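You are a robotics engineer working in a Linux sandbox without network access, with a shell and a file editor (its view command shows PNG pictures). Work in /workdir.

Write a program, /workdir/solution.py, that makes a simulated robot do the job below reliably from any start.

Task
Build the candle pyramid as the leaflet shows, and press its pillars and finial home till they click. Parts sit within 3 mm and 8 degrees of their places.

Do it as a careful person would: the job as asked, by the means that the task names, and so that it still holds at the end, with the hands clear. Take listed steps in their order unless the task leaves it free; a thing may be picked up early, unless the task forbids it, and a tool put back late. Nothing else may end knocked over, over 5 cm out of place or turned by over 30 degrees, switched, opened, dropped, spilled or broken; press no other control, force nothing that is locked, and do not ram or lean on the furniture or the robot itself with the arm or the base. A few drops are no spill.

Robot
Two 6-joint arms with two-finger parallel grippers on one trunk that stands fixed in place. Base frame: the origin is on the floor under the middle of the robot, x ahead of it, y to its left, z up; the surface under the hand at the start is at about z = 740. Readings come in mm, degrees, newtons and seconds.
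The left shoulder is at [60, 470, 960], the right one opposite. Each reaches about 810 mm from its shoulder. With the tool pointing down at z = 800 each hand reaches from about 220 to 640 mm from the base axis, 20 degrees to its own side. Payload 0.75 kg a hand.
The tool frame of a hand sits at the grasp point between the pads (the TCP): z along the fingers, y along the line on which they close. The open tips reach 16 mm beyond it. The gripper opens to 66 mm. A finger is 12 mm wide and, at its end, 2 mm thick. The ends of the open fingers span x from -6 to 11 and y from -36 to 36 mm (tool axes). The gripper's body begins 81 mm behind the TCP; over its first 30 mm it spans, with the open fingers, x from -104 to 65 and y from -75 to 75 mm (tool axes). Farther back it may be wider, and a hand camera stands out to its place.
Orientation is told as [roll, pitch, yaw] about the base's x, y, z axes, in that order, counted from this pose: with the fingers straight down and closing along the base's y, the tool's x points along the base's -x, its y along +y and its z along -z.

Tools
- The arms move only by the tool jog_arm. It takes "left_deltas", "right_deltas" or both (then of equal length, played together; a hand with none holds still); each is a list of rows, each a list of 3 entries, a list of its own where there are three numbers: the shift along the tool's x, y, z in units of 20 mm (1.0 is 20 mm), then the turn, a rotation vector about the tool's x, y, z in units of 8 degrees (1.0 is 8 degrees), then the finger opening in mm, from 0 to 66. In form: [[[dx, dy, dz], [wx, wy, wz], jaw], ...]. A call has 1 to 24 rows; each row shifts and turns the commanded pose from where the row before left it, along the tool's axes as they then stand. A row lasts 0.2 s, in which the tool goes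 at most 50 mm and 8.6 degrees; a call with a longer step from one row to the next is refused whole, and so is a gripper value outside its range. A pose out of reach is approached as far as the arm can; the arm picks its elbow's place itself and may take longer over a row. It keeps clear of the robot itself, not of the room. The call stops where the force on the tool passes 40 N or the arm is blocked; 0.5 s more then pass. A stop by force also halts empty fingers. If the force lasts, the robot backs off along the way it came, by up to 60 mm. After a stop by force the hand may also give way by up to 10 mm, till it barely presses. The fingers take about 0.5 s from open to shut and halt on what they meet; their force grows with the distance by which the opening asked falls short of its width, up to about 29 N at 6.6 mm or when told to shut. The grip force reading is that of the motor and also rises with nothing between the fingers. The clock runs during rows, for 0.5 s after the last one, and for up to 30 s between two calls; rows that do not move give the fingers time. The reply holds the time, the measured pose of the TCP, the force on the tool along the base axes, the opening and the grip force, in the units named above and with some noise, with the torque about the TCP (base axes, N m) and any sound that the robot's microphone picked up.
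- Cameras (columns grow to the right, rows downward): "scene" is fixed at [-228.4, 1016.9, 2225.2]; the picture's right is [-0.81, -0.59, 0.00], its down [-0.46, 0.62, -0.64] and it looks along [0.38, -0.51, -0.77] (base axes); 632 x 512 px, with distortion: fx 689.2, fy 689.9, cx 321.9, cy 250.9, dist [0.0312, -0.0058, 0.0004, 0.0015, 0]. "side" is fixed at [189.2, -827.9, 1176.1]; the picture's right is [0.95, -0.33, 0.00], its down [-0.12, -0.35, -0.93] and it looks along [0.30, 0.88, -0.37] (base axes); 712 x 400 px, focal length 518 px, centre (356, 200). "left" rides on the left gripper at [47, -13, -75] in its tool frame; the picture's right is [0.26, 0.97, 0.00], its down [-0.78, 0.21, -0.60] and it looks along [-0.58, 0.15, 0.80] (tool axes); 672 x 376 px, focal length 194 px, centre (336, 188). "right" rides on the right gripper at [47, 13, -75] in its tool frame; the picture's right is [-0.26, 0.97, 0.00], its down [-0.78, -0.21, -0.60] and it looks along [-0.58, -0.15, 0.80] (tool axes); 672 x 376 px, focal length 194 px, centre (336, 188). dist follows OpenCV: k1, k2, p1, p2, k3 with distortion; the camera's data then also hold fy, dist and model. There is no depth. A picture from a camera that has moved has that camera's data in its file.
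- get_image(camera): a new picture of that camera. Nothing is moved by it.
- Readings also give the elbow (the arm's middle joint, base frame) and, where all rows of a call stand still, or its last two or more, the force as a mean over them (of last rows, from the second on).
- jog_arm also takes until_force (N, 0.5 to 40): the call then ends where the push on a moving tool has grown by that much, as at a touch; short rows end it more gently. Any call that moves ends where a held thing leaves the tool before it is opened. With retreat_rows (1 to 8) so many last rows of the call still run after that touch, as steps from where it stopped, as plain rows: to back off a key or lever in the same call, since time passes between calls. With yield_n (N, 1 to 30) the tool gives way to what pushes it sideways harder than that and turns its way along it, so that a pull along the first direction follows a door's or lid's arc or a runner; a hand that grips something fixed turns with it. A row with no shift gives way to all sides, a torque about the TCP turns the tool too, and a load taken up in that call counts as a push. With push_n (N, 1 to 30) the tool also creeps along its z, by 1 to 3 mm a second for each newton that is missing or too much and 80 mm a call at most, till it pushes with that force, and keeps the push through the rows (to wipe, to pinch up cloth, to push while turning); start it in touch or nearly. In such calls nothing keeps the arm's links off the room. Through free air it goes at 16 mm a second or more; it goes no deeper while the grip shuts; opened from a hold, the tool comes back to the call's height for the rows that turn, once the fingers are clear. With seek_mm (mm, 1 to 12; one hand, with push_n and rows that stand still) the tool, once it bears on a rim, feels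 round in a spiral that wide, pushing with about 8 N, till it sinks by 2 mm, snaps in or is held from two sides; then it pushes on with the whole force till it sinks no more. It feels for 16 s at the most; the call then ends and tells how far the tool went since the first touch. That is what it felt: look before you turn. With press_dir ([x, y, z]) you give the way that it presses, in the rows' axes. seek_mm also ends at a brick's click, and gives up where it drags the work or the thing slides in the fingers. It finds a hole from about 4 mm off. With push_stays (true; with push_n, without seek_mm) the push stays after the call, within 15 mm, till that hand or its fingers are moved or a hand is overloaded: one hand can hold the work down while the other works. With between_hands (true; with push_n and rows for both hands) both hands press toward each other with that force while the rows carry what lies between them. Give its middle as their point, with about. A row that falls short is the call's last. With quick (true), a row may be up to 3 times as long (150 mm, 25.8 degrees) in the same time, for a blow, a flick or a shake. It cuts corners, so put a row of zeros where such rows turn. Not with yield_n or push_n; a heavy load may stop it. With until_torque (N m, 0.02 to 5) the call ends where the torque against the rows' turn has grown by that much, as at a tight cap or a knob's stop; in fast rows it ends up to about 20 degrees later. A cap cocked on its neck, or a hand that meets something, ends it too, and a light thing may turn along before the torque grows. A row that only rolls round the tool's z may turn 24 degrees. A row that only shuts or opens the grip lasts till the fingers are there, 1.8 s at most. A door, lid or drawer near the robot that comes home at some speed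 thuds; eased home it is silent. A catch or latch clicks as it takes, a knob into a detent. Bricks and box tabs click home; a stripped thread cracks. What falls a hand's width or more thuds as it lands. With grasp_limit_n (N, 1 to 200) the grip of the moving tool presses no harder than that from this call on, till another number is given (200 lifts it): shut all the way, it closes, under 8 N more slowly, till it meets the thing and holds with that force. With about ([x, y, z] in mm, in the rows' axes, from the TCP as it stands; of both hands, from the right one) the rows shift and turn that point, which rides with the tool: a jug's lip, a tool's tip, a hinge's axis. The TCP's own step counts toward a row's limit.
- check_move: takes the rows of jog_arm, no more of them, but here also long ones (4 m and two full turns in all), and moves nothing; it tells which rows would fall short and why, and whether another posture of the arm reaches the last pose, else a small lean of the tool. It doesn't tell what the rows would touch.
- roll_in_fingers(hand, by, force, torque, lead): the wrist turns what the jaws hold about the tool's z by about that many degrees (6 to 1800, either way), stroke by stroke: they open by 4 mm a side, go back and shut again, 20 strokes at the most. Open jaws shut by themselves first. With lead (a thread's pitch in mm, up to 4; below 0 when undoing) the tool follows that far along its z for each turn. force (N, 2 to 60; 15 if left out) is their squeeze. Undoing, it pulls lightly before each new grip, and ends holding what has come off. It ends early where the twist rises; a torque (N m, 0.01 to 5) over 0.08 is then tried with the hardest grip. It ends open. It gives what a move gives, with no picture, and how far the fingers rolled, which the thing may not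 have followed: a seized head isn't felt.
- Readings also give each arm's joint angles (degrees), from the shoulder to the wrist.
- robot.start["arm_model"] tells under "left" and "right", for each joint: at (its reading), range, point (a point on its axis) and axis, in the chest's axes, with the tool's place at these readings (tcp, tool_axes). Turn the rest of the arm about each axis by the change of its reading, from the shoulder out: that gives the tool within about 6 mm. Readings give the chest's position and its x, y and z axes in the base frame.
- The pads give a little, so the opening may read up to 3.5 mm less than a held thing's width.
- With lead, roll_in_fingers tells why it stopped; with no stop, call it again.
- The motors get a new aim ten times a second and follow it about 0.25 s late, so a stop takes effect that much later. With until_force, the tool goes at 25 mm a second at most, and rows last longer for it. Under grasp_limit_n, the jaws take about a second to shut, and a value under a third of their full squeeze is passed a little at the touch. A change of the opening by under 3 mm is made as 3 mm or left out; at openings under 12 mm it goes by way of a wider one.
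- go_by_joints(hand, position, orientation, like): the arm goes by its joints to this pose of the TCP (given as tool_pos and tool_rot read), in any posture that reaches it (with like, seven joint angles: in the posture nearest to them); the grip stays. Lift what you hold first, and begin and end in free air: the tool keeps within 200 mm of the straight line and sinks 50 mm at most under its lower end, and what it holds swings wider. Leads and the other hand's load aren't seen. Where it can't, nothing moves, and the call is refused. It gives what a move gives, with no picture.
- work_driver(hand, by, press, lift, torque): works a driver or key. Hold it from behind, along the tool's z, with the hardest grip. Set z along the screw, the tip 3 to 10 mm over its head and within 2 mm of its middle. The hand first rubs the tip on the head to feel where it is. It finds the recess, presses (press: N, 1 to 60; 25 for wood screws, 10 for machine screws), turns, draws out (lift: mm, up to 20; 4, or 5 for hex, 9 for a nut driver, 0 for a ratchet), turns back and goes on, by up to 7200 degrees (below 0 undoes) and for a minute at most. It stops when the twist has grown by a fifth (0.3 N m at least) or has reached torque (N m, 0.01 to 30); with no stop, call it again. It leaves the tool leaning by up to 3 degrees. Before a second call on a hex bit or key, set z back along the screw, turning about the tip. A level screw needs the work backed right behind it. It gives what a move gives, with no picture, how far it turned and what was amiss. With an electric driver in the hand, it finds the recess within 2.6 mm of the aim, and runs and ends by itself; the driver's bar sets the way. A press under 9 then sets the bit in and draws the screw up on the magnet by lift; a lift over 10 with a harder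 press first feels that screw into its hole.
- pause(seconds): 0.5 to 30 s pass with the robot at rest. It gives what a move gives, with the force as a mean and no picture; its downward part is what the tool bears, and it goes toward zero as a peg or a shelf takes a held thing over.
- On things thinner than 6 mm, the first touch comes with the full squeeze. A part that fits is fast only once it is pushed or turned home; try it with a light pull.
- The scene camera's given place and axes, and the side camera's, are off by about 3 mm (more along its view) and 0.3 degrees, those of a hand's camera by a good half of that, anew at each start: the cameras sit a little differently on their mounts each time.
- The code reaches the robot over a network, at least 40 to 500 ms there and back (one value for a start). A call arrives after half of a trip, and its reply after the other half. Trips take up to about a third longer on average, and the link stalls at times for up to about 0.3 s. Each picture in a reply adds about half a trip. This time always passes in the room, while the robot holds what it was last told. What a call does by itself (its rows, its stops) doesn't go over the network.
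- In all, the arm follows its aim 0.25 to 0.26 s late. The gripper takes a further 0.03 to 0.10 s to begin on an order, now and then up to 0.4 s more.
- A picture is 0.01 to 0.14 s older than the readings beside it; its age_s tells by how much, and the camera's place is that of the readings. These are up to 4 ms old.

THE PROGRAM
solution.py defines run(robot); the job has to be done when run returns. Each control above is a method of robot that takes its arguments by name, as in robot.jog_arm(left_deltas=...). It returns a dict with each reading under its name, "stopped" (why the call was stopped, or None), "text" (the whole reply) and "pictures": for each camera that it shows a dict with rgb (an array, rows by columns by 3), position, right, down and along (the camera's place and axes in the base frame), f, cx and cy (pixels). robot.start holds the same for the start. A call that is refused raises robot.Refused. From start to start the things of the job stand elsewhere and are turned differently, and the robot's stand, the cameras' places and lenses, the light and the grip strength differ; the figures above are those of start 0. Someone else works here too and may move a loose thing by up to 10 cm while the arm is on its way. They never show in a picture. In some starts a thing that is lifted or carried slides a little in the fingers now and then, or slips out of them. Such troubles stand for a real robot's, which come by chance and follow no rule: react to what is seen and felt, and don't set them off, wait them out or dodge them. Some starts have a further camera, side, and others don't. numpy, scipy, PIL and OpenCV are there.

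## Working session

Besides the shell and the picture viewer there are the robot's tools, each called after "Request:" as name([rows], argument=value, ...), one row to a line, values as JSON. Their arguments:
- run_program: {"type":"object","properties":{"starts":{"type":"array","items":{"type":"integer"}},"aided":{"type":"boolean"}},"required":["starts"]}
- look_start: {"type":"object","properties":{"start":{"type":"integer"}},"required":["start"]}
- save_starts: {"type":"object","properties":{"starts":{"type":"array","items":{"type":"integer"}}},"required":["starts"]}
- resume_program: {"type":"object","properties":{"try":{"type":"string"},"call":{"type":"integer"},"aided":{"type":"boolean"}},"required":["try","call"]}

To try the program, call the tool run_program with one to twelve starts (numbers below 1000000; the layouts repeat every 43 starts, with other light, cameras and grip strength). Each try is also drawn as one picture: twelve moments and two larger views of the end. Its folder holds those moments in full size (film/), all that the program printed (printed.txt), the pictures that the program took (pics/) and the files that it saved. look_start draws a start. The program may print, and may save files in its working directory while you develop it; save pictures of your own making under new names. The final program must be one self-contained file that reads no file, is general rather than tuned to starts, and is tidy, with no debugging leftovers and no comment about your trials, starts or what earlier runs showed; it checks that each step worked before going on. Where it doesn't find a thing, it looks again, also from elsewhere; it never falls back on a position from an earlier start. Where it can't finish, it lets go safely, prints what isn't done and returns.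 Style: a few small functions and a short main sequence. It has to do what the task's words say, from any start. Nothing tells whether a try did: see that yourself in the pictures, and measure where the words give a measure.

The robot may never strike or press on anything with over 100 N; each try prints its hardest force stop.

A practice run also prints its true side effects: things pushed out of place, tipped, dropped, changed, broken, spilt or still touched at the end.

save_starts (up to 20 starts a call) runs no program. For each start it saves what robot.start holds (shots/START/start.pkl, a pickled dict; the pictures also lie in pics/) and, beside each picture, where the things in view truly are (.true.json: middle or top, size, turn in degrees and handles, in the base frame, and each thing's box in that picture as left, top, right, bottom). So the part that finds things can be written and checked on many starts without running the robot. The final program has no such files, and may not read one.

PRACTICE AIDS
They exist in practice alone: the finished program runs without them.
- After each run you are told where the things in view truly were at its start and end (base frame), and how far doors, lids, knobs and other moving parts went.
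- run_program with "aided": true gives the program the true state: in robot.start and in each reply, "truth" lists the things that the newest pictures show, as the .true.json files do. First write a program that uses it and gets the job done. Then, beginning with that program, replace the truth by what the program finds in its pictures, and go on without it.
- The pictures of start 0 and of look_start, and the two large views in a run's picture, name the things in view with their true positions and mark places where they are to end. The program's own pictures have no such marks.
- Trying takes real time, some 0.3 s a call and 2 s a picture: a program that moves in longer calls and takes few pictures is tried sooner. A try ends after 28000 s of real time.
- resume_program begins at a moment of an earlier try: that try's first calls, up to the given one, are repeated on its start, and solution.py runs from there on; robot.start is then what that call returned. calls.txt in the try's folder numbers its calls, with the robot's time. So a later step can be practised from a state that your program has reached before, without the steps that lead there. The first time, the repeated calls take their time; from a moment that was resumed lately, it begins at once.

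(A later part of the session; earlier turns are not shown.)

```bash
cd /workdir; cat src/p6_fit.py
```

```text
# ---------------------------------------------------------------- fitting the model to pictures

def shape_errors(body, points, eye, camera):
    """The covariance of the error in a body's step that comes from its shape being a little unlike the model's.

    Distance and tilt toward the camera suffer most. Each look at a part in the camera's own hand would repeat
    that error, so such a look tells little more than where in the picture the part's foot is.
    """
    own, radius = body.parent is camera.parent and not body.kind.endswith("finger"), body.shape.radius
    foot = apply(body.T, UP * body.shape.low[:, 2].min())
    pivot = points[np.argsort(np.linalg.norm(points - foot, axis=1))[:6 if own else None]].mean(0)
    distance, along = np.linalg.norm(pivot - eye), np.outer(unit(pivot - eye), unit(pivot - eye))
    error = 0.08 + 0.0006 * distance + 0.001 * radius
    doubt = 1.2 if own else 0.2 if isinstance(body.lineage()[-1], Body) else 0.5
    C = np.zeros((6, 6))
    C[:3, :3] = error ** 2 * np.eye(3) + (doubt * distance / radius) ** 2 * along
    C[3:, 3:] = np.degrees(1 / radius) ** 2 * (error ** 2 * np.eye(3) + (3 * doubt) ** 2 * (np.eye(3) - along))
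    M = lever(body.middle - pivot)
    return M @ C @ M.T


def normal_equations(J, miss, trust, sigma, errors):
    """Information on a body's step from its edges, capped by what its shape's errors allow."""
    weight = trust / np.maximum(sigma, 0.9) ** 2
    H, g = (J.T * weight) @ J, (J.T * weight) @ miss
    cap = np.linalg.inv(np.eye(6) + H @ errors)
    return cap @ H, cap @ g


def usable_edges(view, bodies, wanted):
    """The wanted bodies' edges; of the fingers only the ends, whose shape is known well."""
    edges = Edges(view, bodies, [bodies.index(body) for body in wanted])
    for body in wanted:
        if body.kind.endswith("finger"):
            edges.keep((edges.body != bodies.index(body)) | (apply(inverse(body.T), edges.points)[:, 2] > -22))
    return edges


def refine(belief, view, camera, bodies, wanted):
    """Correct all estimated poses till the wanted bodies' edges match the view."""
    total, H = np.zeros(len(belief.P)), 0 * belief.P
    for shrink in (1.0, 0.45, 0.2, 0.09, 0.04):
        view.T = camera.T
        edges = usable_edges(view, bodies, wanted)
        sigma, groups = np.zeros(len(edges.uv)), []
        for i in np.unique(edges.body):
            body, rows = bodies[i], edges.body == i
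            G = belief.sensitivity(body, body.middle) - belief.sensitivity(camera, body.middle)
            J = edges.jacobian(view, body.middle)[rows]
            sigma[rows] = np.clip(1.3 * shrink * np.sqrt((J @ (G @ belief.P @ G.T) * J).sum(1).mean()), 0.8, 16)
            groups.append((rows, G, J, shape_errors(body, edges.points[rows], view.T[:3, 3], camera)))
        if not groups:
            return
        offset, strength = edges.evidence(view, np.maximum(sigma / 3, 1))
        step = np.zeros(len(total))
        for narrow in (1.0, 0.8, 0.65, 0.5):
            H, g = 0 * belief.P, 0 * total
            for rows, G, J, errors in groups:
                width = np.maximum(narrow * sigma[rows], 0.7)
                miss, trust = soft_match(offset[rows], strength[rows], J @ (G @ step), width)
                A, b = normal_equations(J, miss, trust, width, errors)
                H, g = H + G.T @ A @ G, g + G.T @ b
            step += np.linalg.solve(np.eye(len(g)) + belief.P @ H, belief.P @ g - total - step)
        belief.correct(step)
        total += step
        if sigma.max() < 1.2 and shrink < 1:
            break
    P = np.linalg.solve(np.eye(len(H)) + belief.P @ H, belief.P)
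    belief.P, view.T = (P + P.T) / 2, camera.T


def matches(view, bodies, wanted, sigma=0.8):
    """For each wanted body: how many edge points should be visible, and the share that the view bears out."""
    edges = usable_edges(view, bodies, wanted)
    if not len(edges.uv):
        return {body: (0, 0.0) for body in wanted}
    trust = soft_match(*edges.evidence(view), np.zeros(len(edges.uv)), sigma)[1]
    rows = {body: edges.body == bodies.index(body) for body in wanted}
    return {body: (own.sum(), trust[own].sum() / max(own.sum(), 1)) for body, own in rows.items()}


def fit_alone(body, views, others, sigmas=(3.0, 1.6, 0.9)):
    """Fit one body to several views whose poses are taken as true; returns the share of edges borne out."""
    prior = np.diag(1 / np.array([3, 3, 1.5, 5, 5, 7]) ** 2)
    for sigma in sigmas:
        edges = [(Edges(view, [body] + others + view.hand, [0]), view) for view in views]
        parts = [(*e.evidence(view), e.jacobian(view, body.middle)) for e, view in edges if len(e.uv)]
        if not parts:
            return 0.0
        offset, strength, J = (np.concatenate(column) for column in zip(*parts))
        step = np.zeros(6)
        for width in np.geomspace(sigma, max(sigma / 2, 0.7), 5):
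            miss, trust = soft_match(offset, strength, J @ step, width)
            step += np.linalg.solve((J.T * trust) @ J + prior, (J.T * trust) @ miss - prior @ step)
        body.local = nudged(body.local @ shift(*body.shape.middle), step) @ shift(*-body.shape.middle)
    return trust.sum() / (len(trust) + 10)


# ---------------------------------------------------------------- searching the table

SUPPORTS = {"left board": 8.0, "right board": 8.0, "base": DISC}
CELL, LEVEL = 4.0, 7.0
SEARCH_AREA = (200, 740, -660, 640)
RESTS = {
    "base": [UP], "left board": [UP], "right board": [UP], "leaflet": [UP],
    "turntable": [UP, (0.38, 0, 0.92)], "hub": [UP, (0.25, 0, 0.97)], "yoke": [UP],
    "fir": [UP, (1, 0, -0.14)], "toadstool": [UP, (1, 0, 0.21)], "snowman": [UP, (1, 0, -0.1)],
    "finial": [UP, (1, 0, 0)], "candle": [UP, (1, 0, 0)], "pillar": [(1, 0, 0)], "spindle": [(1, 0, 0.09)],
    "vane": [(0.16, 0.99, 0), (0, 0.83, -0.55), (0.16, -0.99, 0.02), (0, -0.9, 0.4), (-0.12, -0.68, 0.72)],
}
PERIODS = {"base": 180, "turntable": 120, "hub": 60}
TWINS = {"vane": shift(0, 0, 21) @ turn("x", 180), "finial": shift(0, 0, 44) @ turn("x", 180),
         "candle": shift(0, 0, 67) @ turn("x", 180), "pillar": shift(0, 0, 127) @ turn("x", 180)}
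GOOD_FIT = 0.45
SQUARED = ("left board", "right board", "leaflet")


def floor_heights(bodies, xy):
    """The height of the table, a board or the base's disc at these places."""
    heights = np.full(len(xy), TABLE_Z)
    for body in bodies:
        if body.kind in SUPPORTS:
            T, (normals, offsets) = body.T, body.shape.planes[0]
            over = ((xy - T[:2, 3]) @ T[:2, :2] @ normals[2:, :2].T < offsets[2:]).all(1)
            heights[over] = TABLE_Z + SUPPORTS[body.kind]
    return heights


def resting_poses(kind, step=10):
    """The poses in which a thing may rest on the plane z = 0, with its middle over the origin."""
    shape, poses = SHAPES[kind], []
    for up in RESTS[kind]:
        T = pose(np.zeros(3), Rotation.align_vectors([UP], [up])[0].as_matrix())
        T = shift(*-apply(T, shape.middle)[:2], -apply(T, shape.vertices)[:, 2].min()) @ T
        upright = np.array_equal(up, UP)
        yaws = range(-15, 16, 3) if kind in SQUARED else [0] if upright and kind != "yoke" else range(0, 360, step)
        poses += [turn("z", yaw) @ T for yaw in yaws]
    return poses


class Sweep:
    """For a grid of points over the table: how clearly the views show each colour there, unexplained."""

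    def __init__(self, views, bodies, area=SEARCH_AREA, levels=9):
        self.xy = np.moveaxis(np.mgrid[area[0]:area[1]:CELL, area[2]:area[3]:CELL], 0, -1)
        self.size = self.xy.shape[:2]
        self.allowed = np.ones(self.size, bool)
        self.floor = floor_heights(bodies, self.xy.reshape(-1, 2))
        ground = np.c_[self.xy.reshape(-1, 2), self.floor].astype(np.float32)
        self.news, weights = np.zeros((levels, len(ground), BLACK + 1), np.float32), np.full((levels, len(ground)), 0.3)
        for view in views:
            fit, painted = COLOUR_FIT[view.code.ravel()], view.paint(bodies).reshape(-1, 1)
            expected = np.maximum(np.take_along_axis(fit, painted, 1), (painted == WOOD) * fit[:, BLADE:BLADE + 1])
            news, free = fit - expected, (view.paint(view.hand).ravel() == TABLE) & (painted[:, 0] <= WOOD)
            news[:, TABLE] = expected[:, 0]
            for level in range(levels):
                points = apply(inverse(view.T), ground + UP * LEVEL * (level + 0.5))
                uv = view.pixels(points)
                seen = np.flatnonzero(view.inside(uv) & (points[:, 2] > 20))
                pixel = np.round(uv[seen]).astype(int) @ [1, view.size[0]]
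                weight = free[pixel] * np.minimum(300 ** 2 / (points[seen] ** 2).sum(1), 1.5)
                self.news[level, seen] += news[pixel] * weight[:, None].astype(np.float32)
                weights[level, seen] += weight
        self.news /= weights[..., None]

    def erase(self, body):
        """Take the evidence around a body as explained."""
        cells = np.round((apply(body.T, body.shape.skin(CELL)[0])[:, :2] - self.xy[0, 0]) / CELL).astype(int)
        taken = np.zeros(self.size, np.uint8)
        taken[tuple(np.clip(cells, 0, np.array(self.size) - 1).T)] = 1
        self.news[:, cv2.dilate(taken, np.ones((3, 3))).ravel() > 0, TABLE + 1:] = 0

    def locate(self, kind, views, others):
        """The thing of this kind that the views bear out, or None. Each round tries the next likeliest spots."""
        shape, tried = SHAPES[kind], []
        for count in (4, 8, 6, 6, 6, 6, 6):
            guesses = [T for T in self.guesses(kind, count) if not any(alike(kind, T, other) for other in tried)]
            tried += guesses
            body, score = best_fit(kind, guesses, views, others)
            if score > 0.3 and kind in TWINS:
                body, score = better_twin(body, score, views, others)
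            if score > (0.3 if kind in SUPPORTS else GOOD_FIT):
                self.erase(body)
                return body
            for T in tried if count > 4 else ():
                self.allowed &= np.linalg.norm(self.xy - apply(T, shape.middle)[:2], axis=-1) > 12 + shape.radius / 4
        return None

    def table_outline(self):
        """The convex outline of the area in which the views show the table and the known bodies."""
        known = cv2.blur(self.news[0, :, TABLE].reshape(self.size), (5, 5)) > 0.55
        _, labels, stats, _ = cv2.connectedComponentsWithStats(known.astype(np.uint8))
        return cv2.convexHull(self.xy[labels == 1 + stats[1:, cv2.CC_STAT_AREA].argmax()].astype(np.float32))[:, 0]

    def guesses(self, kind, count):
        """The best few resting poses of a thing, with its middle over an allowed cell."""
        shape = SHAPES[kind]
        points, colours = shape.skin(shape.radius / 9)
        used, colours = np.unique(colours, return_inverse=True)
        news = self.news[..., used].reshape(len(self.news), *self.size, -1)
        width = int(min(np.median(np.ptp(shape.vertices, axis=0)), 60) / CELL) | 1
        around = np.array([cv2.blur(np.maximum(level, 0), (2 * width + 1,) * 2) for level in news])
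        news = news - 0.6 * around.reshape(news.shape)
        news[:, [0, -1]] = news[:, :, [0, -1]] = 0
        news = news.reshape(len(news), -1, len(used))
        window = (int(shape.radius / CELL) | 1,) * 2
        main = cv2.blur(news[..., np.bincount(colours).argmax()].max(0).reshape(self.size), window) * self.allowed
        cells = np.argsort((0.6 * cv2.dilate(main, np.ones(window)) - main - 10 * self.allowed).ravel())[:1500]
        found = []
        for T in resting_poses(kind):
            at = apply(T, points)
            pick = np.flatnonzero(at[:, 2] < LEVEL * len(news))
            pick = pick[::len(pick) // 90 + 1]
            spots = np.stack(np.divmod(cells, self.size[1]), -1)[:, None] + np.round(at[pick, :2] / CELL).astype(int)
            index = np.clip(spots, 0, np.array(self.size) - 1) @ [self.size[1], 1]
            score = news[(at[pick, 2] / LEVEL).astype(int), index, colours[pick]].mean(1)
            found += [(score[k], cells[k], T) for k in np.argsort(-score)[:count * 4]]
        best = []
        for _, cell, T in sorted(found, key=lambda guess: -guess[0])[:300]:
            T = shift(*self.xy.reshape(-1, 2)[cell], self.floor[cell]) @ T
            if len(best) < count and not any(alike(kind, T, other) for other in best):
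                best.append(T)
        return best


def depth_inside(outline, xy):
    """How far points lie inside a convex outline."""
    inward = unit(np.roll(outline, -1, 0) - outline)[:, ::-1] * [-1, 1]
    return (xy @ inward.T - (inward * outline).sum(1)).min(-1)


def alike(kind, A, B):
    """Whether two poses of a thing are so close that a fit would bring them together."""
    shape = SHAPES[kind]
    apart = np.linalg.norm(apply(A, shape.middle) - apply(B, shape.middle))
    axes = (0, 2) if kind == "vane" else (2,)
    return apart < 8 + shape.radius / 4 and all(angle_between(A[:3, k], B[:3, k]) < 28 for k in axes)


def best_views(views, point, count):
    """The views that show a point best."""
    def worth(view):
        around = view.project(point + 12 * np.vstack([np.eye(3), -np.eye(3)]))
        free = view.inside(around, 4) & (view.cast(around, view.hand)[1] < 0)
        return free.mean() / np.linalg.norm(point - view.T[:3, 3]) * (apply(inverse(view.T), point)[2] > 0)
    ranked = sorted(((worth(view), k) for k, view in enumerate(views)), reverse=True)
    return [views[k] for value, k in ranked[:count] if value > 0.3 * ranked[0][0]]


def colour_share(body, views, others, rival=None):
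    """The share of a body's visible surface (outside a rival) that has its colour, which no other body accounts for."""
    points = apply(body.T, body.shape.skin(body.shape.radius / (25 if rival else 10))[0])
    if rival:
        points = points[rival.shape.gaps(apply(inverse(rival.T), points)) > 2.5]
    total, count = 0.0, 5
    for view in views:
        uv = view.project(points)
        uv = uv[view.inside(uv)]
        _, owner, colour, _ = view.cast(uv, [body] + others + view.hand)
        uv, colour = uv[owner == 0], colour[owner == 0]
        total += (view.agreement(uv, colour) - 0.7 * view.agreement(uv, view.cast(uv, others)[2])).sum()
        count += len(uv)
    return total / count


def best_yaw(body, views):
    """The turn about its own axis at which a body's cups, sockets or slots show best."""
    points, colours = body.shape.skin(2.5)
    detail = colours != np.bincount(colours).argmax()

    def shown(yaw):
        at = apply(body.T @ turn("z", yaw), points[detail])
        return sum(view.agreement(view.project(at), colours[detail]).sum() for view in views)
    return max(range(-PERIODS[body.kind] // 2, PERIODS[body.kind] // 2, 3), key=shown)


def best_fit(kind, guesses, views, others):
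    """Fit each guessed pose to the views; returns the best body and its score."""
    best = (None, -1.0)
    for T in guesses:
        body = Body(kind, T)
        chosen = best_views(views, body.middle, 4)
        score = fit_alone(body, chosen, others)
        if kind in PERIODS:
            body.local = body.local @ turn("z", best_yaw(body, chosen))
            score = fit_alone(body, chosen, others)
        score = math.sqrt(score * max(colour_share(body, chosen, others), 0))
        if kind not in SQUARED and apply(body.T, body.shape.vertices)[:, 2].min() < TABLE_Z - 8:
            score = 0.0
        best = max(best, (body, score), key=lambda fit: fit[1])
    return best


def better_twin(body, score, views, others, margin=0.0):
    """A fitted body and its score, or the same the other way round where the views favour that."""
    twin, twin_score = best_fit(body.kind, [body.T @ TWINS[body.kind]], views, others)
    chosen = best_views(views, body.middle, 4)
    gain = twin_score - score + colour_share(twin, chosen, others, body) - colour_share(body, chosen, others, twin)
    log("  twin", body.kind, round(score, 2), round(twin_score, 2), round(gain, 2))  #dev
    return (twin, twin_score) if gain > margin else (body, score)
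```

```bash
cd /workdir; sed -n 1,150p src/p7_plan.py; cat src/p3z_nodes.py | sed -n 1,105p
```

```text
# ---------------------------------------------------------------- planning grasps and paths

PLATFORM_EDGE, PLATFORM_TOP = 180.0, 840.0
FULL_TURN = range(0, 360, 15)
CLEAR_ENOUGH, BRUSH, HANDS_APART = 12.0, 1.5, 6.0
YOKE_LEVEL = 870.0


@functools.cache
def hand_shape(opening):
    return Shape(SOLIDS["palm"] + copies(SOLIDS["finger"], [shift(0, opening / 2)])
                 + copies(SOLIDS["other finger"], [shift(0, -opening / 2)]))


def coarse_skin(shape):
    return shape.skin(2.5 + 2.5 * (shape.radius // 100))[0]


class Obstacles:
    """The table, the robot's platform and the surfaces of some bodies. What things lie on may be brushed."""

    def __init__(self, bodies):
        skins = [apply(body.T, coarse_skin(body.shape)) - UP * BRUSH * (body.kind in SUPPORTS) for body in bodies]
        self.points = np.vstack([np.zeros((0, 3)), *skins]).T.astype(np.float32, order="C")
        self.supports = [Body(body.kind, body.T) for body in bodies if body.kind in SUPPORTS]

    def distance(self, shape, T):
        """How far a shape at this pose is from the bodies, up to a limit."""
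        local = (T[:3, :3].T.astype(np.float32) @ self.points).T - (T[:3, 3] @ T[:3, :3]).astype(np.float32)
        return shape.gaps(local, 22).min(initial=22)

    def clearance(self, shape, T):
        """How far a shape at this pose is from everything, up to a limit."""
        corners = apply(T, shape.vertices)
        floor = (corners[:, 2] - floor_heights(self.supports, corners[:, :2])).min() + BRUSH
        platform = np.maximum(corners[:, 0] - PLATFORM_EDGE, corners[:, 2] - PLATFORM_TOP).min()
        return min(self.distance(shape, T), floor, platform - 10)


def strain(q):
    """The cost of postures: it grows toward the ends of the joints' ranges and is infinite beyond them."""
    room = np.minimum(q - JOINT_LOW, JOINT_HIGH - q)
    upper, fore = np.radians(q[..., 1]), np.radians(q[..., 1] + q[..., 2])
    reach = UPPER_ARM[0] * np.cos(upper) + UPPER_ARM[2] * np.sin(upper) + FOREARM * np.sin(fore)
    cost = (np.maximum(1 - room / [10, 13, 30, 40, 22, 40], 0) ** 2).sum(-1) * 2 + np.maximum(220 - reach, 0) / 20
    cost += (q[..., 3] / 150) ** 2 + (q[..., 5] / 200) ** 2
    return np.where((room > 0).all(-1) & (reach > 150), cost, np.inf)


def reluctance(arm, tools):
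    """The cost of tool poses that are like those at which the arm has lately failed to grip."""
    return sum(2.5 * (np.linalg.norm((tools - T)[..., :3, :] / (0.6, 0.6, 0.6, 50), axis=(-2, -1)) < 1) for T in arm.failures)


def tightness(clearance):
    """The cost of passing things this closely."""
    return np.inf if clearance < 0.8 else 6 / clearance - 0.5 if clearance < CLEAR_ENOUGH else 0.0


def cheapest(costs, extra, tries):
    """A low cost and its index. The slow extra cost is worked out for the likeliest options only."""
    best = (np.inf, None)
    for tried, k in enumerate(np.argsort(costs)):
        if not costs[k] < best[0] - 0.2 or (tried >= tries and best[1] is not None):
            break
        best = min(best, (costs[k] + extra(k), k), key=lambda option: option[0])
    return best


class Grip:
    """A way to take a part, with the tool's pose in the part's frame as it closes in (T) and once it holds.

    The two differ where the fingers come in rolled against a flat part and turn it as they shut.
    A rough grip is only good for laying a part elsewhere.
    """

    def __init__(self, place, lean, width, cost=0.0, depth=7.0, roll=0, rough=False, spare=14):
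        self.pads = shift(3.5, 0, depth)
        self.T, self.held = (place @ turn("x", angle) @ turn("y", 180 - lean) @ inverse(self.pads) for angle in (roll, 0))
        self.width, self.cost, self.rough = width, cost, rough
        self.play, self.square = 3 if rough else 1 + abs(roll) / 14, not roll
        self.opening = min(round(width + spare), 66)

    def but(self, **changes):
        grip = copy.copy(self)
        vars(grip).update(changes)
        return grip


def round_grips(*holds):
    """Grips from all leans at (height, width, cost) on a round part; the camera should see its foot."""
    return [Grip(shift(0, 0, z), lean, width, cost + abs(lean - 28) / 40, depth)
            for z, width, cost in holds for depth in (7, 12) for lean in range(-64, 69, 4)]


def side_grips(*holds):
    """Rough grips at (height, width) on a round part that lies on its side."""
    return [Grip(shift(0, 0, z), sign * lean, width, abs(lean - 90) / 40, 13, rough=True)
            for z, width in holds for sign in (1, -1) for lean in range(42, 139, 12)]


ROOT_GRIPS = [Grip(shift(x, 0, 12), lean, 5, abs(lean - 14) / 25 + x / 20, 8, spare=10) for x in (6, 10) for lean in range(-6, 39, 4)]
EDGE_GRIPS = [Grip(shift(x, y, z) @ turn("x", roll + side) @ turn("z", flip), lean, width,
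                   abs(lean) / 60 + abs(roll) / 20 + abs(y) / 2 + width / 40, 14, rough=True)
              for x, z, width in ((15, 9.4, 19), (0, 1.9, 34)) for side, sign in ((90, -1), (-90, 1)) for y in (0, 1.5 * sign)
              for flip in (0, 180) for lean in range(-54, 55, 9) for roll in (-26, -13, 0, 13, 26)]
TAB_GRIPS = [Grip(shift(0, y * side, -9) @ turn("x", -90 * side) @ turn("z", flip), lean, 10, 1 + abs(lean) / 60 + y / 2, 14,
                  rough=True, spare=10)
             for side in (1, -1) for y in (0, 1.5) for flip in (90, -90) for lean in range(-81, 82, 9)]
BLADE_GRIPS = [Grip(BLADE_PITCH @ shift(x, 6 * side) @ turn("x", -90 * side) @ turn("z", flip), lean, 1.6,
                    abs(lean - 10) / 60 + abs(roll) / 25, 10, roll, rough=True, spare=16)
               for x in (50, 66) for side in (1, -1) for flip in (0, 180) for lean in range(-48, 49, 12)
               for roll in (-22, -11, 0, 11, 22)]
END_GRIPS = [Grip(shift(9.5, 0.8, 13.8) @ turn("z", 90 * sign), sign * lean, 29, 3 + abs(lean - 39) / 20, 15.6, spare=10).but(play=1.5)
             for sign in (1, -1) for lean in range(27, 52, 6)]
GRIPS = {
    "base": [Grip(shift(0, 0, 26) @ turn("z", yaw), lean, 21.4, abs(lean - 20) / 40, 11)
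             for yaw in range(0, 180, 12) for lean in range(10, 46, 5)],
    "turntable": round_grips((35, 15.2, 0)),
    "fir": round_grips((34, 18.2, 0), (21, 22, 0.5)),
    "toadstool": round_grips((34, 24, 0.3), (22, 16, 0)),
    "snowman": round_grips((20, 22, 0.2), (36, 16.5, 0.2)),
    "candle": round_grips((52, 13.8, 0), (40, 13.8, 0.3)),
    "pillar": round_grips((103, 15.2, 0)),
    "spindle": round_grips((130, 7.4, 0.3), (114, 14.4, 0)),
    "yoke": [Grip(shift(x, 0, 5.5), lean, 16, abs(lean - 20) / 40, 10) for x in (-22, 22) for lean in range(-44, 45, 4)],
    "hub": round_grips((11, 54.2, 0)),
    "vane": ROOT_GRIPS + END_GRIPS,
    "finial": round_grips((31, 15.6, 0), (17, 10.6, 0.3)),
}
ROUGH_GRIPS = {
    "fir": side_grips((14, 11), (34, 18.2)), "toadstool": side_grips((18, 16), (34, 24)),
    "snowman": side_grips((20, 22), (36, 16.5)), "candle": side_grips((20, 13.8), (45, 13.8)),
    "pillar": side_grips((45, 15), (75, 12)), "spindle": side_grips((80, 5.2), (114, 14.4)),
    "vane": EDGE_GRIPS + TAB_GRIPS + BLADE_GRIPS,
    "finial": side_grips((4, 14.6), (17, 10.6), (31, 15.6)),
}
ANY_GRIPS = {kind: grips + ROUGH_GRIPS.get(kind, []) for kind, grips in GRIPS.items()}
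PRESS_GRIPS = {
    "pillar": [Grip(shift(0, 0, 117.5 + abs(lean) / 12), lean, 7.8, abs(lean - 15) / 20, 15.5) for lean in range(-40, 41, 5)],
    "finial": [Grip(shift(0, 0, 41), lean, 7, abs(lean) / 10, 15.5) for lean in range(-20, 21, 5)],
}
TURNS = {"vane": [0], "yoke": [0, 180], "base": [0, 180]}
SYMMETRY = {kind: np.array([turn("z", yaw) for yaw in TURNS.get(kind, FULL_TURN)]) for kind in GRIPS}
ENTRY = {"base": 0, "turntable": 13, "fir": 9, "toadstool": 9, "snowman": 9, "candle": 14, "pillar": 13, "yoke": 11.5,
         "spindle": 102, "hub": 16, "vane": 15, "finial": 9}
BACK_OFF, LIFT, HOVER = 35.0, 34.0, 20.0


def exits(T, lift=LIFT):
# ---------------------------------------------------------------- estimated poses

class Node:
    """A pose that is kept relative to a parent node (None: the base frame)."""

    def __init__(self, local, parent=None):
        self.local, self.parent, self.slot = local, parent, None

    @property
    def T(self):
        return self.parent.T @ self.local if self.parent else self.local

    def lineage(self):
        return [self] + (self.parent.lineage() if self.parent else [])

    def spread(self):
        """The step in base axes that each of the node's six unknowns causes."""
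        return np.kron(np.eye(2), self.T[:3, :3])

    def correct(self, step):
        self.local = self.local @ nudged(np.eye(4), step)


class Body(Node):
    """A thing with a shape."""

    def __init__(self, kind, local, parent=None):
        super().__init__(local, parent)
        self.kind, self.shape = kind, SHAPES[kind]
        self.seat, self.clicked = None, False

    @property
    def middle(self):
        return apply(self.T, self.shape.middle)


def lever(offset):
    """Turns a step about one point into the same step about a point at this offset."""
    M = np.eye(6)
    M[:3, 3:] = np.radians(np.cross(offset, np.eye(3)))
    return M


class Belief:
    """The joint uncertainty of all estimated poses: the covariance of a Kalman filter."""

    def __init__(self):
        self.nodes, self.P = [], np.zeros((0, 0))

    def reset(self, node, sigma, frame=None):
        """Forget what is known of a node's pose on its parent, but for these spreads."""
        if node not in self.nodes:
            node.slot = slice(len(self.P), len(self.P) + 6)
            self.nodes.append(node)
            self.P = np.pad(self.P, (0, 6))
        self.P[node.slot] = self.P[:, node.slot] = 0
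        self.loosen(node, sigma, frame)
        return node

    def loosen(self, node, sigma, frame=None):
        """Add uncertainty (mm and degrees) along and about the axes of a frame, by default the node's own."""
        A = np.eye(6)
        if frame is not None:
            relative = inverse(node.T) @ frame
            A = lever(-relative[:3, 3]) @ np.kron(np.eye(2), relative[:3, :3])
        self.P[node.slot, node.slot] += A * np.square(sigma) @ A.T

    def attach(self, body, parent, T, sigma, frame=None):
        body.parent, body.local = parent, inverse(parent.T) @ T if parent else T
        return self.reset(body, sigma, frame)

    def fade(self, node, kept, sigma):
        """Let a node's pose drift back toward its parent's, keeping this share of the difference."""
        node.local = nudged(np.eye(4), kept * step_between(np.eye(4), node.local))
        self.P[node.slot] *= kept
        self.P[:, node.slot] *= kept
        self.loosen(node, np.multiply(sigma, math.sqrt(1 - kept ** 2)))

    def sensitivity(self, node, point):
        """The node's step about a point per unit of each unknown."""
        G = np.zeros((6, len(self.P)))
        for link in node.lineage():
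            if link.slot:
                G[:, link.slot] = lever(point - link.T[:3, 3]) @ link.spread()
        return G

    def correct(self, step):
        for node in self.nodes:
            node.correct(step[node.slot])

    def measure(self, row, miss, sigma):
        """Correct the belief by one measured value, which changes with the unknowns as this row tells."""
        gain = self.P @ row / (row @ self.P @ row + sigma ** 2)
        self.P -= np.outer(gain, row @ self.P)
        self.correct(gain * miss)

    def save(self):
        return self.P.copy(), [vars(node).copy() for node in self.nodes]

    def restore(self, saved):
        self.P = saved[0].copy()
        for node, fields in zip(self.nodes, saved[1]):
            vars(node).update(fields)
```

```bash
cd /workdir; cat /tmp/lg; cat /tmp/sh.py; W=170 /tmp/lg 018 3 196 232 "moved|  at "
```

```text
#!/bin/bash
# lg run start from to [extra filter]
awk -v a=$3 -v b=$4 '{n=substr($1,2)+0; if(n>=a&&n<=b) print}' /workdir/runs/$1_start$2/out.txt | grep -v "None stops so far: [0-9]*$${5:+\\|$5}" | sed 's/^\[\([0-9]*\) [0-9]* [0-9]*\]/\1/;s/  */ /g;s/\[ /[/g;s/ \]/]/g;s/\(0\.[0-9][0-9]\)[0-9]*/\1/g' | cut -c1-${W:-170}
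import sys;sys.path.insert(0,'/workdir')
from vt import *
from rec import records
import pickle,time,lib
@functools.cache
def looks(run):
    out={};pic=None
    for r in records(run):
        if r['name']=='get_image': pic=list(r['reply']['pictures'].values())[0]
        if r['name']=='note' and r['what']=='look':
            v=View(pic,r['gain']);v.T=r['T'];v.note=r;v.bodies=[Body(k,T) for k,T,_,_ in r['bodies']];v.sc=[s for _,_,s,_ in r['bodies']];out[r['n']]=v
    return out
def draw(v,k=2,box=None,gamma=.7,label=''):
    want=[i for i,s in enumerate(v.sc) if s is not None];E=Edges(v,v.bodies,want)
    tr=soft_match(*E.evidence(v),np.zeros(len(E.uv)),.8)[1]
    im=overlay(v,E,k,box,np.clip(tr*1.5,0,1),gamma);cv2.putText(im,label,(5,20),0,.7,(0,255,255),2);return im
def show(items,k=1.6,box=(40,376,100,572),n=2,name='a'):
    cv2.imwrite(f'/workdir/v/{name}.png',grid([draw(looks(run)[c],k,box,label=f'{run[-7:]} {c}') for run,c in items],n))
if __name__=='__main__':
    run=sys.argv[1];show([(f'{run}_start{s}',c) for s,c in eval(sys.argv[2])],*eval(sys.argv[3]) if len(sys.argv)>3 else ())
197 held (352, 0.44) [0.69 -0.04 0.11 -0.05 -0.15 0.17] 8.7 None
199 near vane (109, 0.60) [8.98 29.06 -20.69 0.53 -1.66 0.34]
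201 near vane (120, 0.61) [4.46 15.48 -8.01 0.47 -0.31 -0.12]
204 close [0.62 0.8 -0.38 0.02 0.18 -0.06]
205 width 3.9 5
208 given (261, 0.69)
209 held (64, 0.44) [0.47 0.24 0.47 -0.5 0.09 0.11] 3.9 None
209 carry 0 [59. 45. 77. 9. 57. -72.]
212 doubted ('vane', 63, 0.26)
212 moved? vane 68.0 0.26 -> 0.34 [0.29 -0.23 1.31 0.11 -1.23 -0.96]
212 moved? vane 68.0 0.26 -> 0.34 [0.29 -0.23 1.31 0.11 -1.23 -0.96]
212 moved? vane 73.0 0.26 -> 0.22 [-0.71 -0.45 0.72 -0.36 14.48 -3.09]
212 moved? vane 57.0 0.26 -> 0.12 [-4.06 -0.48 3.56 1.27 -21.19 -0.3]
212 moved? vane 54.0 0.26 -> 0.16 [-1.39 0.69 -10.91 -1.2 44.02 1.72]
212 moved? vane 66.0 0.26 -> 0.15 [-10.74 -0.79 6.85 1.81 -47.73 -1.34]
212 moved? vane 88.0 0.26 -> 0.06 [3.02 -2.07 1.09 20.87 -7.65 6.58]
212 moved? vane 81.0 0.26 -> 0.11 [0.45 1.11 2.48 -15.46 -3.23 -5.4]
212 moved? vane 65.0 0.26 -> 0.28 [-0.19 -0.34 3.77 0.52 -1.52 -0.74]
212 moved? vane 66.0 0.26 -> 0.19 [-1.27 -0.22 2.41 0.38 7.39 -0.5]
212 moved? vane 62.0 0.26 -> 0.15 [-1.87 -0.54 9.63 1.64 -18.36 0.44]
212 moved? vane 76.0 0.26 -> 0.22 [4.17 -0.17 -5.18 0.99 42.16 1.49]
212 moved? vane 69.0 0.26 -> 0.12 [-6.71 -1.05 12.58 3.17 -42.7 0.74]
212 moved? vane 85.0 0.26 -> 0.1 [-0.47 -1.29 13.1 16.77 -7.22 3.34]
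212 moved? vane 85.0 0.26 -> 0.11 [-1.32 0.67 9.83 -16.32 -3.28 -3.84]
212 moved? vane 68.0 0.26 -> 0.22 [-1.36 -0.95 14. 1.66 -7.62 -1.21]
212 moved? vane 97.0 0.26 -> 0.2 [7.23 -1.13 10.05 2.28 23.46 -0.66]
212 moved? vane 69.0 0.26 -> 0.18 [-1.62 -0.94 18.65 1.89 -21.55 0.08]
212 moved? vane 77.0 0.26 -> 0.22 [7.85 -0.85 7.54 2.2 45.05 0.5]
212 moved? vane 68.0 0.26 -> 0.15 [-5.77 -1.39 22.03 3.38 -42.88 0.83]
212 moved? vane 88.0 0.26 -> 0.12 [4.43 -4.66 14.54 25.03 0.6 0.96]
212 moved? vane 82.0 0.26 -> 0.15 [-2.5 -0.03 19.88 -14.22 -9.44 -3.24]
212 TROUBLE vane 6 it has shifted in the fingers
213 STEP vane 6
213 carry 49 [4. 34. 99. -2. 50. 1.]
215 doubted ('candle', 100, 0.09)
215 moved? vane 67.0 0.36 -> 0.39 [-0.09 -0.17 1.53 0.1 -1.42 -0.58]
215 held (63, 0.35) [0.05 0.03 0.06 -0.03 0.06 -0.04] 3.9 None
220 doubted ('vane', 137, 0.06) ('spindle', 112, 0.25)
220 moved? vane 127.0 0.06 -> 0.19 [-3.03 17.86 -11.89 34.04 -17.26 -4.75]
220 left (137, 0.05) False
220 TROUBLE vane 6 it didn't stay where it was put
222 doubted ('vane', 97, 0.06)
222 moved? vane 93.0 0.06 -> 0.19 [-8.09 14.87 -13.31 7.21 -14.42 -5.26]
224 doubted ('vane', 84, 0.06)
224 moved? vane 100.0 0.06 -> 0.36 YES [-0.93 15.18 -1.99 -0.22 -2.89 -0.06]
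224 STEP vane 6
224 PASS 234 inf None
224 PLAN vane right 2.47 [10. -0. 12.] [-0.03 -0. -1.] [6. 39. 90. -1. 63. 3.]
226 doubted ('vane', 135, 0.11)
226 near vane (135, 0.10) [-5.54 -0.55 -33.3 -0.05 0.05 -0.06]
226 twin vane 0.34 0.34 0.02
226 moved? vane 125.0 0.11 -> 0.19 [-2.45 2.37 -6.07 6.3 -9.6 -0.8]
226 TROUBLE vane 6 it isn't where it was
228 doubted ('vane', 96, 0.06)
228 moved? vane 102.0 0.06 -> 0.38 YES [-11.77 0.1 -4.32 -40.08 -5.47 1.42]
228 STEP vane 6
228 PASS 234 inf None
228 PLAN vane None inf
228 PASS 1586 6.45 ('right', 19, array([15. , -0. , 9.4]), array([0.18, 0.75, -0.64]), 3)
230 doubted ('vane', 207, 0.02) ('toadstool', 28, 0.21)
230 near vane (207, 0.01) [4.6 27.13 -23.51 0.19 0.03 0.16]
230 twin vane 0.0 0.0 -0.23
230 moved? vane 182.0 0.02 -> 0.48 YES [11.34 -14.4 -7.61 -47.06 -10.21 1.83]
232 doubted ('pillar', 20, 0.14)
232 near vane (229, 0.40) [5.03 1.07 -14.6 -0.84 0.06 -0.2]
232 moved? vane 209.0 0.4 -> 0.41 [0.33 -0.29 -0.4 -0.76 -0.5 -0.05]
```

```bash
cd /workdir; export OMP_NUM_THREADS=1 OPENBLAS_NUM_THREADS=1; python3 /tmp/sh.py 018 "[(3,209),(3,212),(3,215),(3,220),(3,224),(3,226)]" "(1.3,(20,376,90,582),2)"
```

```text
(no output)
```

View /workdir/v/a.png

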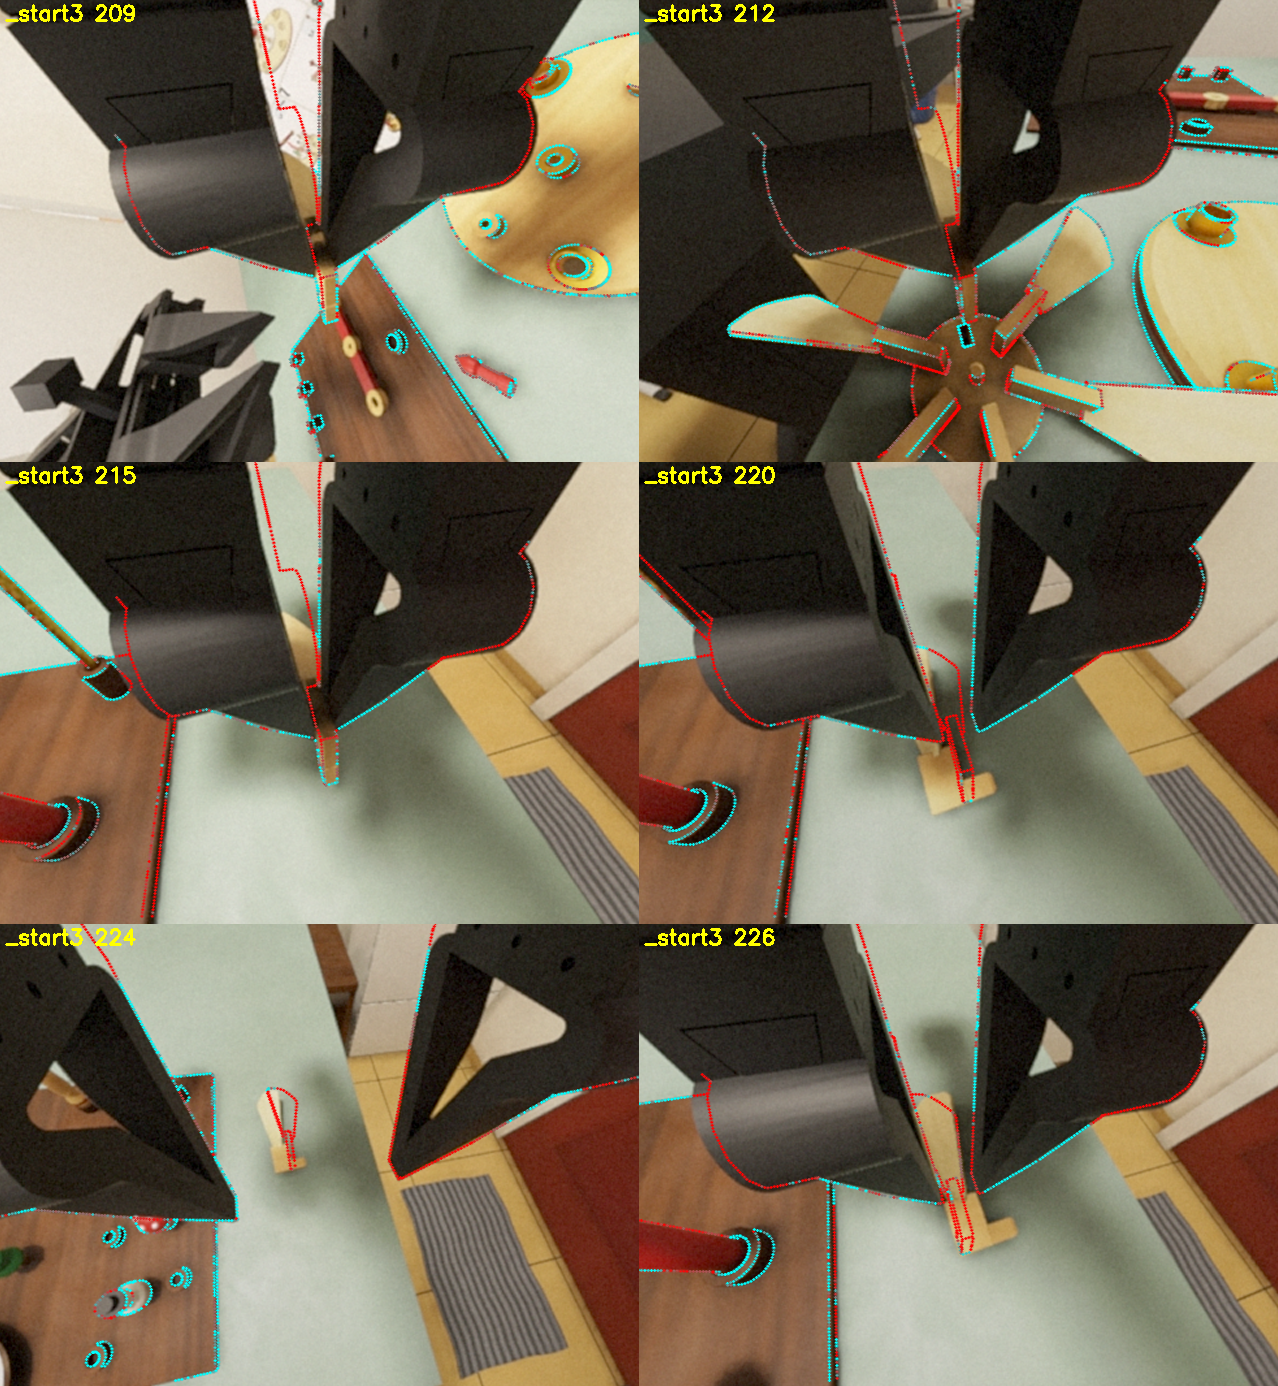

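```bash
cd /workdir; export OMP_NUM_THREADS=1 OPENBLAS_NUM_THREADS=1; python3 /tmp/sh.py 018 "[(3,266),(9,67),(9,198),(14,139),(14,167),(309,317),(321,334),(321,369),(12,285)]" "(1.5,(40,320,190,482),3)"; for a in "3 266" "9 67" "9 198" "14 139" "14 167" "309 317" "321 334" "321 369" "12 285"; do set -- $a; echo "== $a"; W=130 /tmp/lg 018 $1 $(($2-7)) $2 "moved\|  at \|near\|close" | tail -6; done
```

```text
== 3 266
261 given (197, 0.58)
262 held (61, 0.46) [1.13 0.41 -0.1 -0.27 -0.02 -0.38] 3.9 None
262 carry 0 [59. 45. 77. 7. 57. -68.]
266 doubted ('hub', 218, 0.25) ('vane', 61, 0.22)
266 TROUBLE vane 6 it has shifted in the fingers
== 9 67
60 width 4.0 5
63 given (212, 0.68)
64 held (51, 0.44) [-0.12 0.09 0.28 -0.09 -0.11 -0.1] 4.0 None
64 carry 0 [54. 46. 74. 7. 51. -28.]
67 doubted ('vane', 51, 0.25)
67 TROUBLE vane 1 it has shifted in the fingers
== 9 198
191 held (49, 0.31) [0.07 0.13 0.24 -0.15 0.21 -0.17] 4.0 (221, 0.53)
193 held (48, 0.33) [-0.02 0.03 -0.02 0.23 -0.06 -0.14] 4.0 (244, 0.52)
195 held (45, 0.30) [0.04 -0.05 0.01 0.13 0.08 0.02] 4.0 (247, 0.49)
197 BLOCKED vane (0, 0) -0.4
198 doubted ('vane', 47, 0.23)
198 TROUBLE vane 4 it has shifted in the fingers
== 14 139
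133 held (60, 0.27) [0. -0.06 0.04 0.1 -0.03 0.06] 3.8 (248, 0.59)
138 BLOCKED vane (0, 0) -0.0
139 doubted ('vane', 58, 0.23)
139 TROUBLE vane 4 it has shifted in the fingers
== 14 167
163 width 3.8 5
165 held (59, 0.55) [0.18 0.16 0.24 0.13 0.41 -0.29] 3.8 None
165 carry 2 [-56. 58. 51. 1. 73. -69.]
166 astray [0.13 0.99 -2.51 0.06 1.23 -0.19]
167 doubted ('vane', 79, 0.02) ('vane', 59, 0.23)
167 TROUBLE vane 4 it has shifted in the fingers
== 309 317
311 held (35, 0.52) [0.15 0.07 0.35 -0.36 0.55 0.02] 3.8 None
311 carry 2 [-64. 41. 51. 9. 85. 126.]
313 held (35, 0.38) [-0.02 -0.06 0.09 0.1 0.05 0.07] 3.8 (206, 0.69)
315 held (35, 0.30) [0.02 0.02 0. 0.21 -0.07 -0.08] 3.8 (235, 0.67)
317 doubted ('vane', 35, 0.26)
317 TROUBLE vane 2 it has shifted in the fingers
== 321 334
329 astray [-0.26 -0.56 1.56 0.18 -1.02 -0.16]
330 doubted ('pillar', 21, 0.24)
330 held (33, 0.35) [-0.03 -0.02 -0.02 0.13 -0.05 -0.01] 3.8 (182, 0.70)
332 held (32, 0.32) [0. -0.04 0.06 0.07 0.06 0.04] 3.8 (194, 0.69)
334 doubted ('vane', 32, 0.25)
334 TROUBLE vane 3 it has shifted in the fingers
== 321 369
365 doubted ('vane', 86, 0.26)
365 held (34, 0.31) [-0.06 -0.02 0.09 -0.17 0.04 0.07] 3.8 (178, 0.68)
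367 doubted ('vane', 90, 0.27) ('vane', 83, 0.02)
367 held (34, 0.29) [-0.02 -0.02 0.13 -0.05 0.13 0.05] 3.8 (179, 0.69)
369 doubted ('vane', 34, 0.26) ('vane', 81, 0.02)
369 TROUBLE vane 3 it has shifted in the fingers
== 12 285
279 held (69, 0.39) [-0.86 0.2 -1.93 -0.67 -1.53 0.12] 14.2 None
279 carry 0 [-51. 23. 112. 2. 36. -11.]
281 held (68, 0.36) [-0.29 -0.02 0.47 0.08 -0.19 -0.14] 14.2 (149, 0.39)
283 held (69, 0.30) [0.01 -0.02 -0.15 0.01 0.08 -0.35] 14.2 (149, 0.30)
285 doubted ('finial', 69, 0.25)
285 TROUBLE finial 1 it has shifted in the fingers
```

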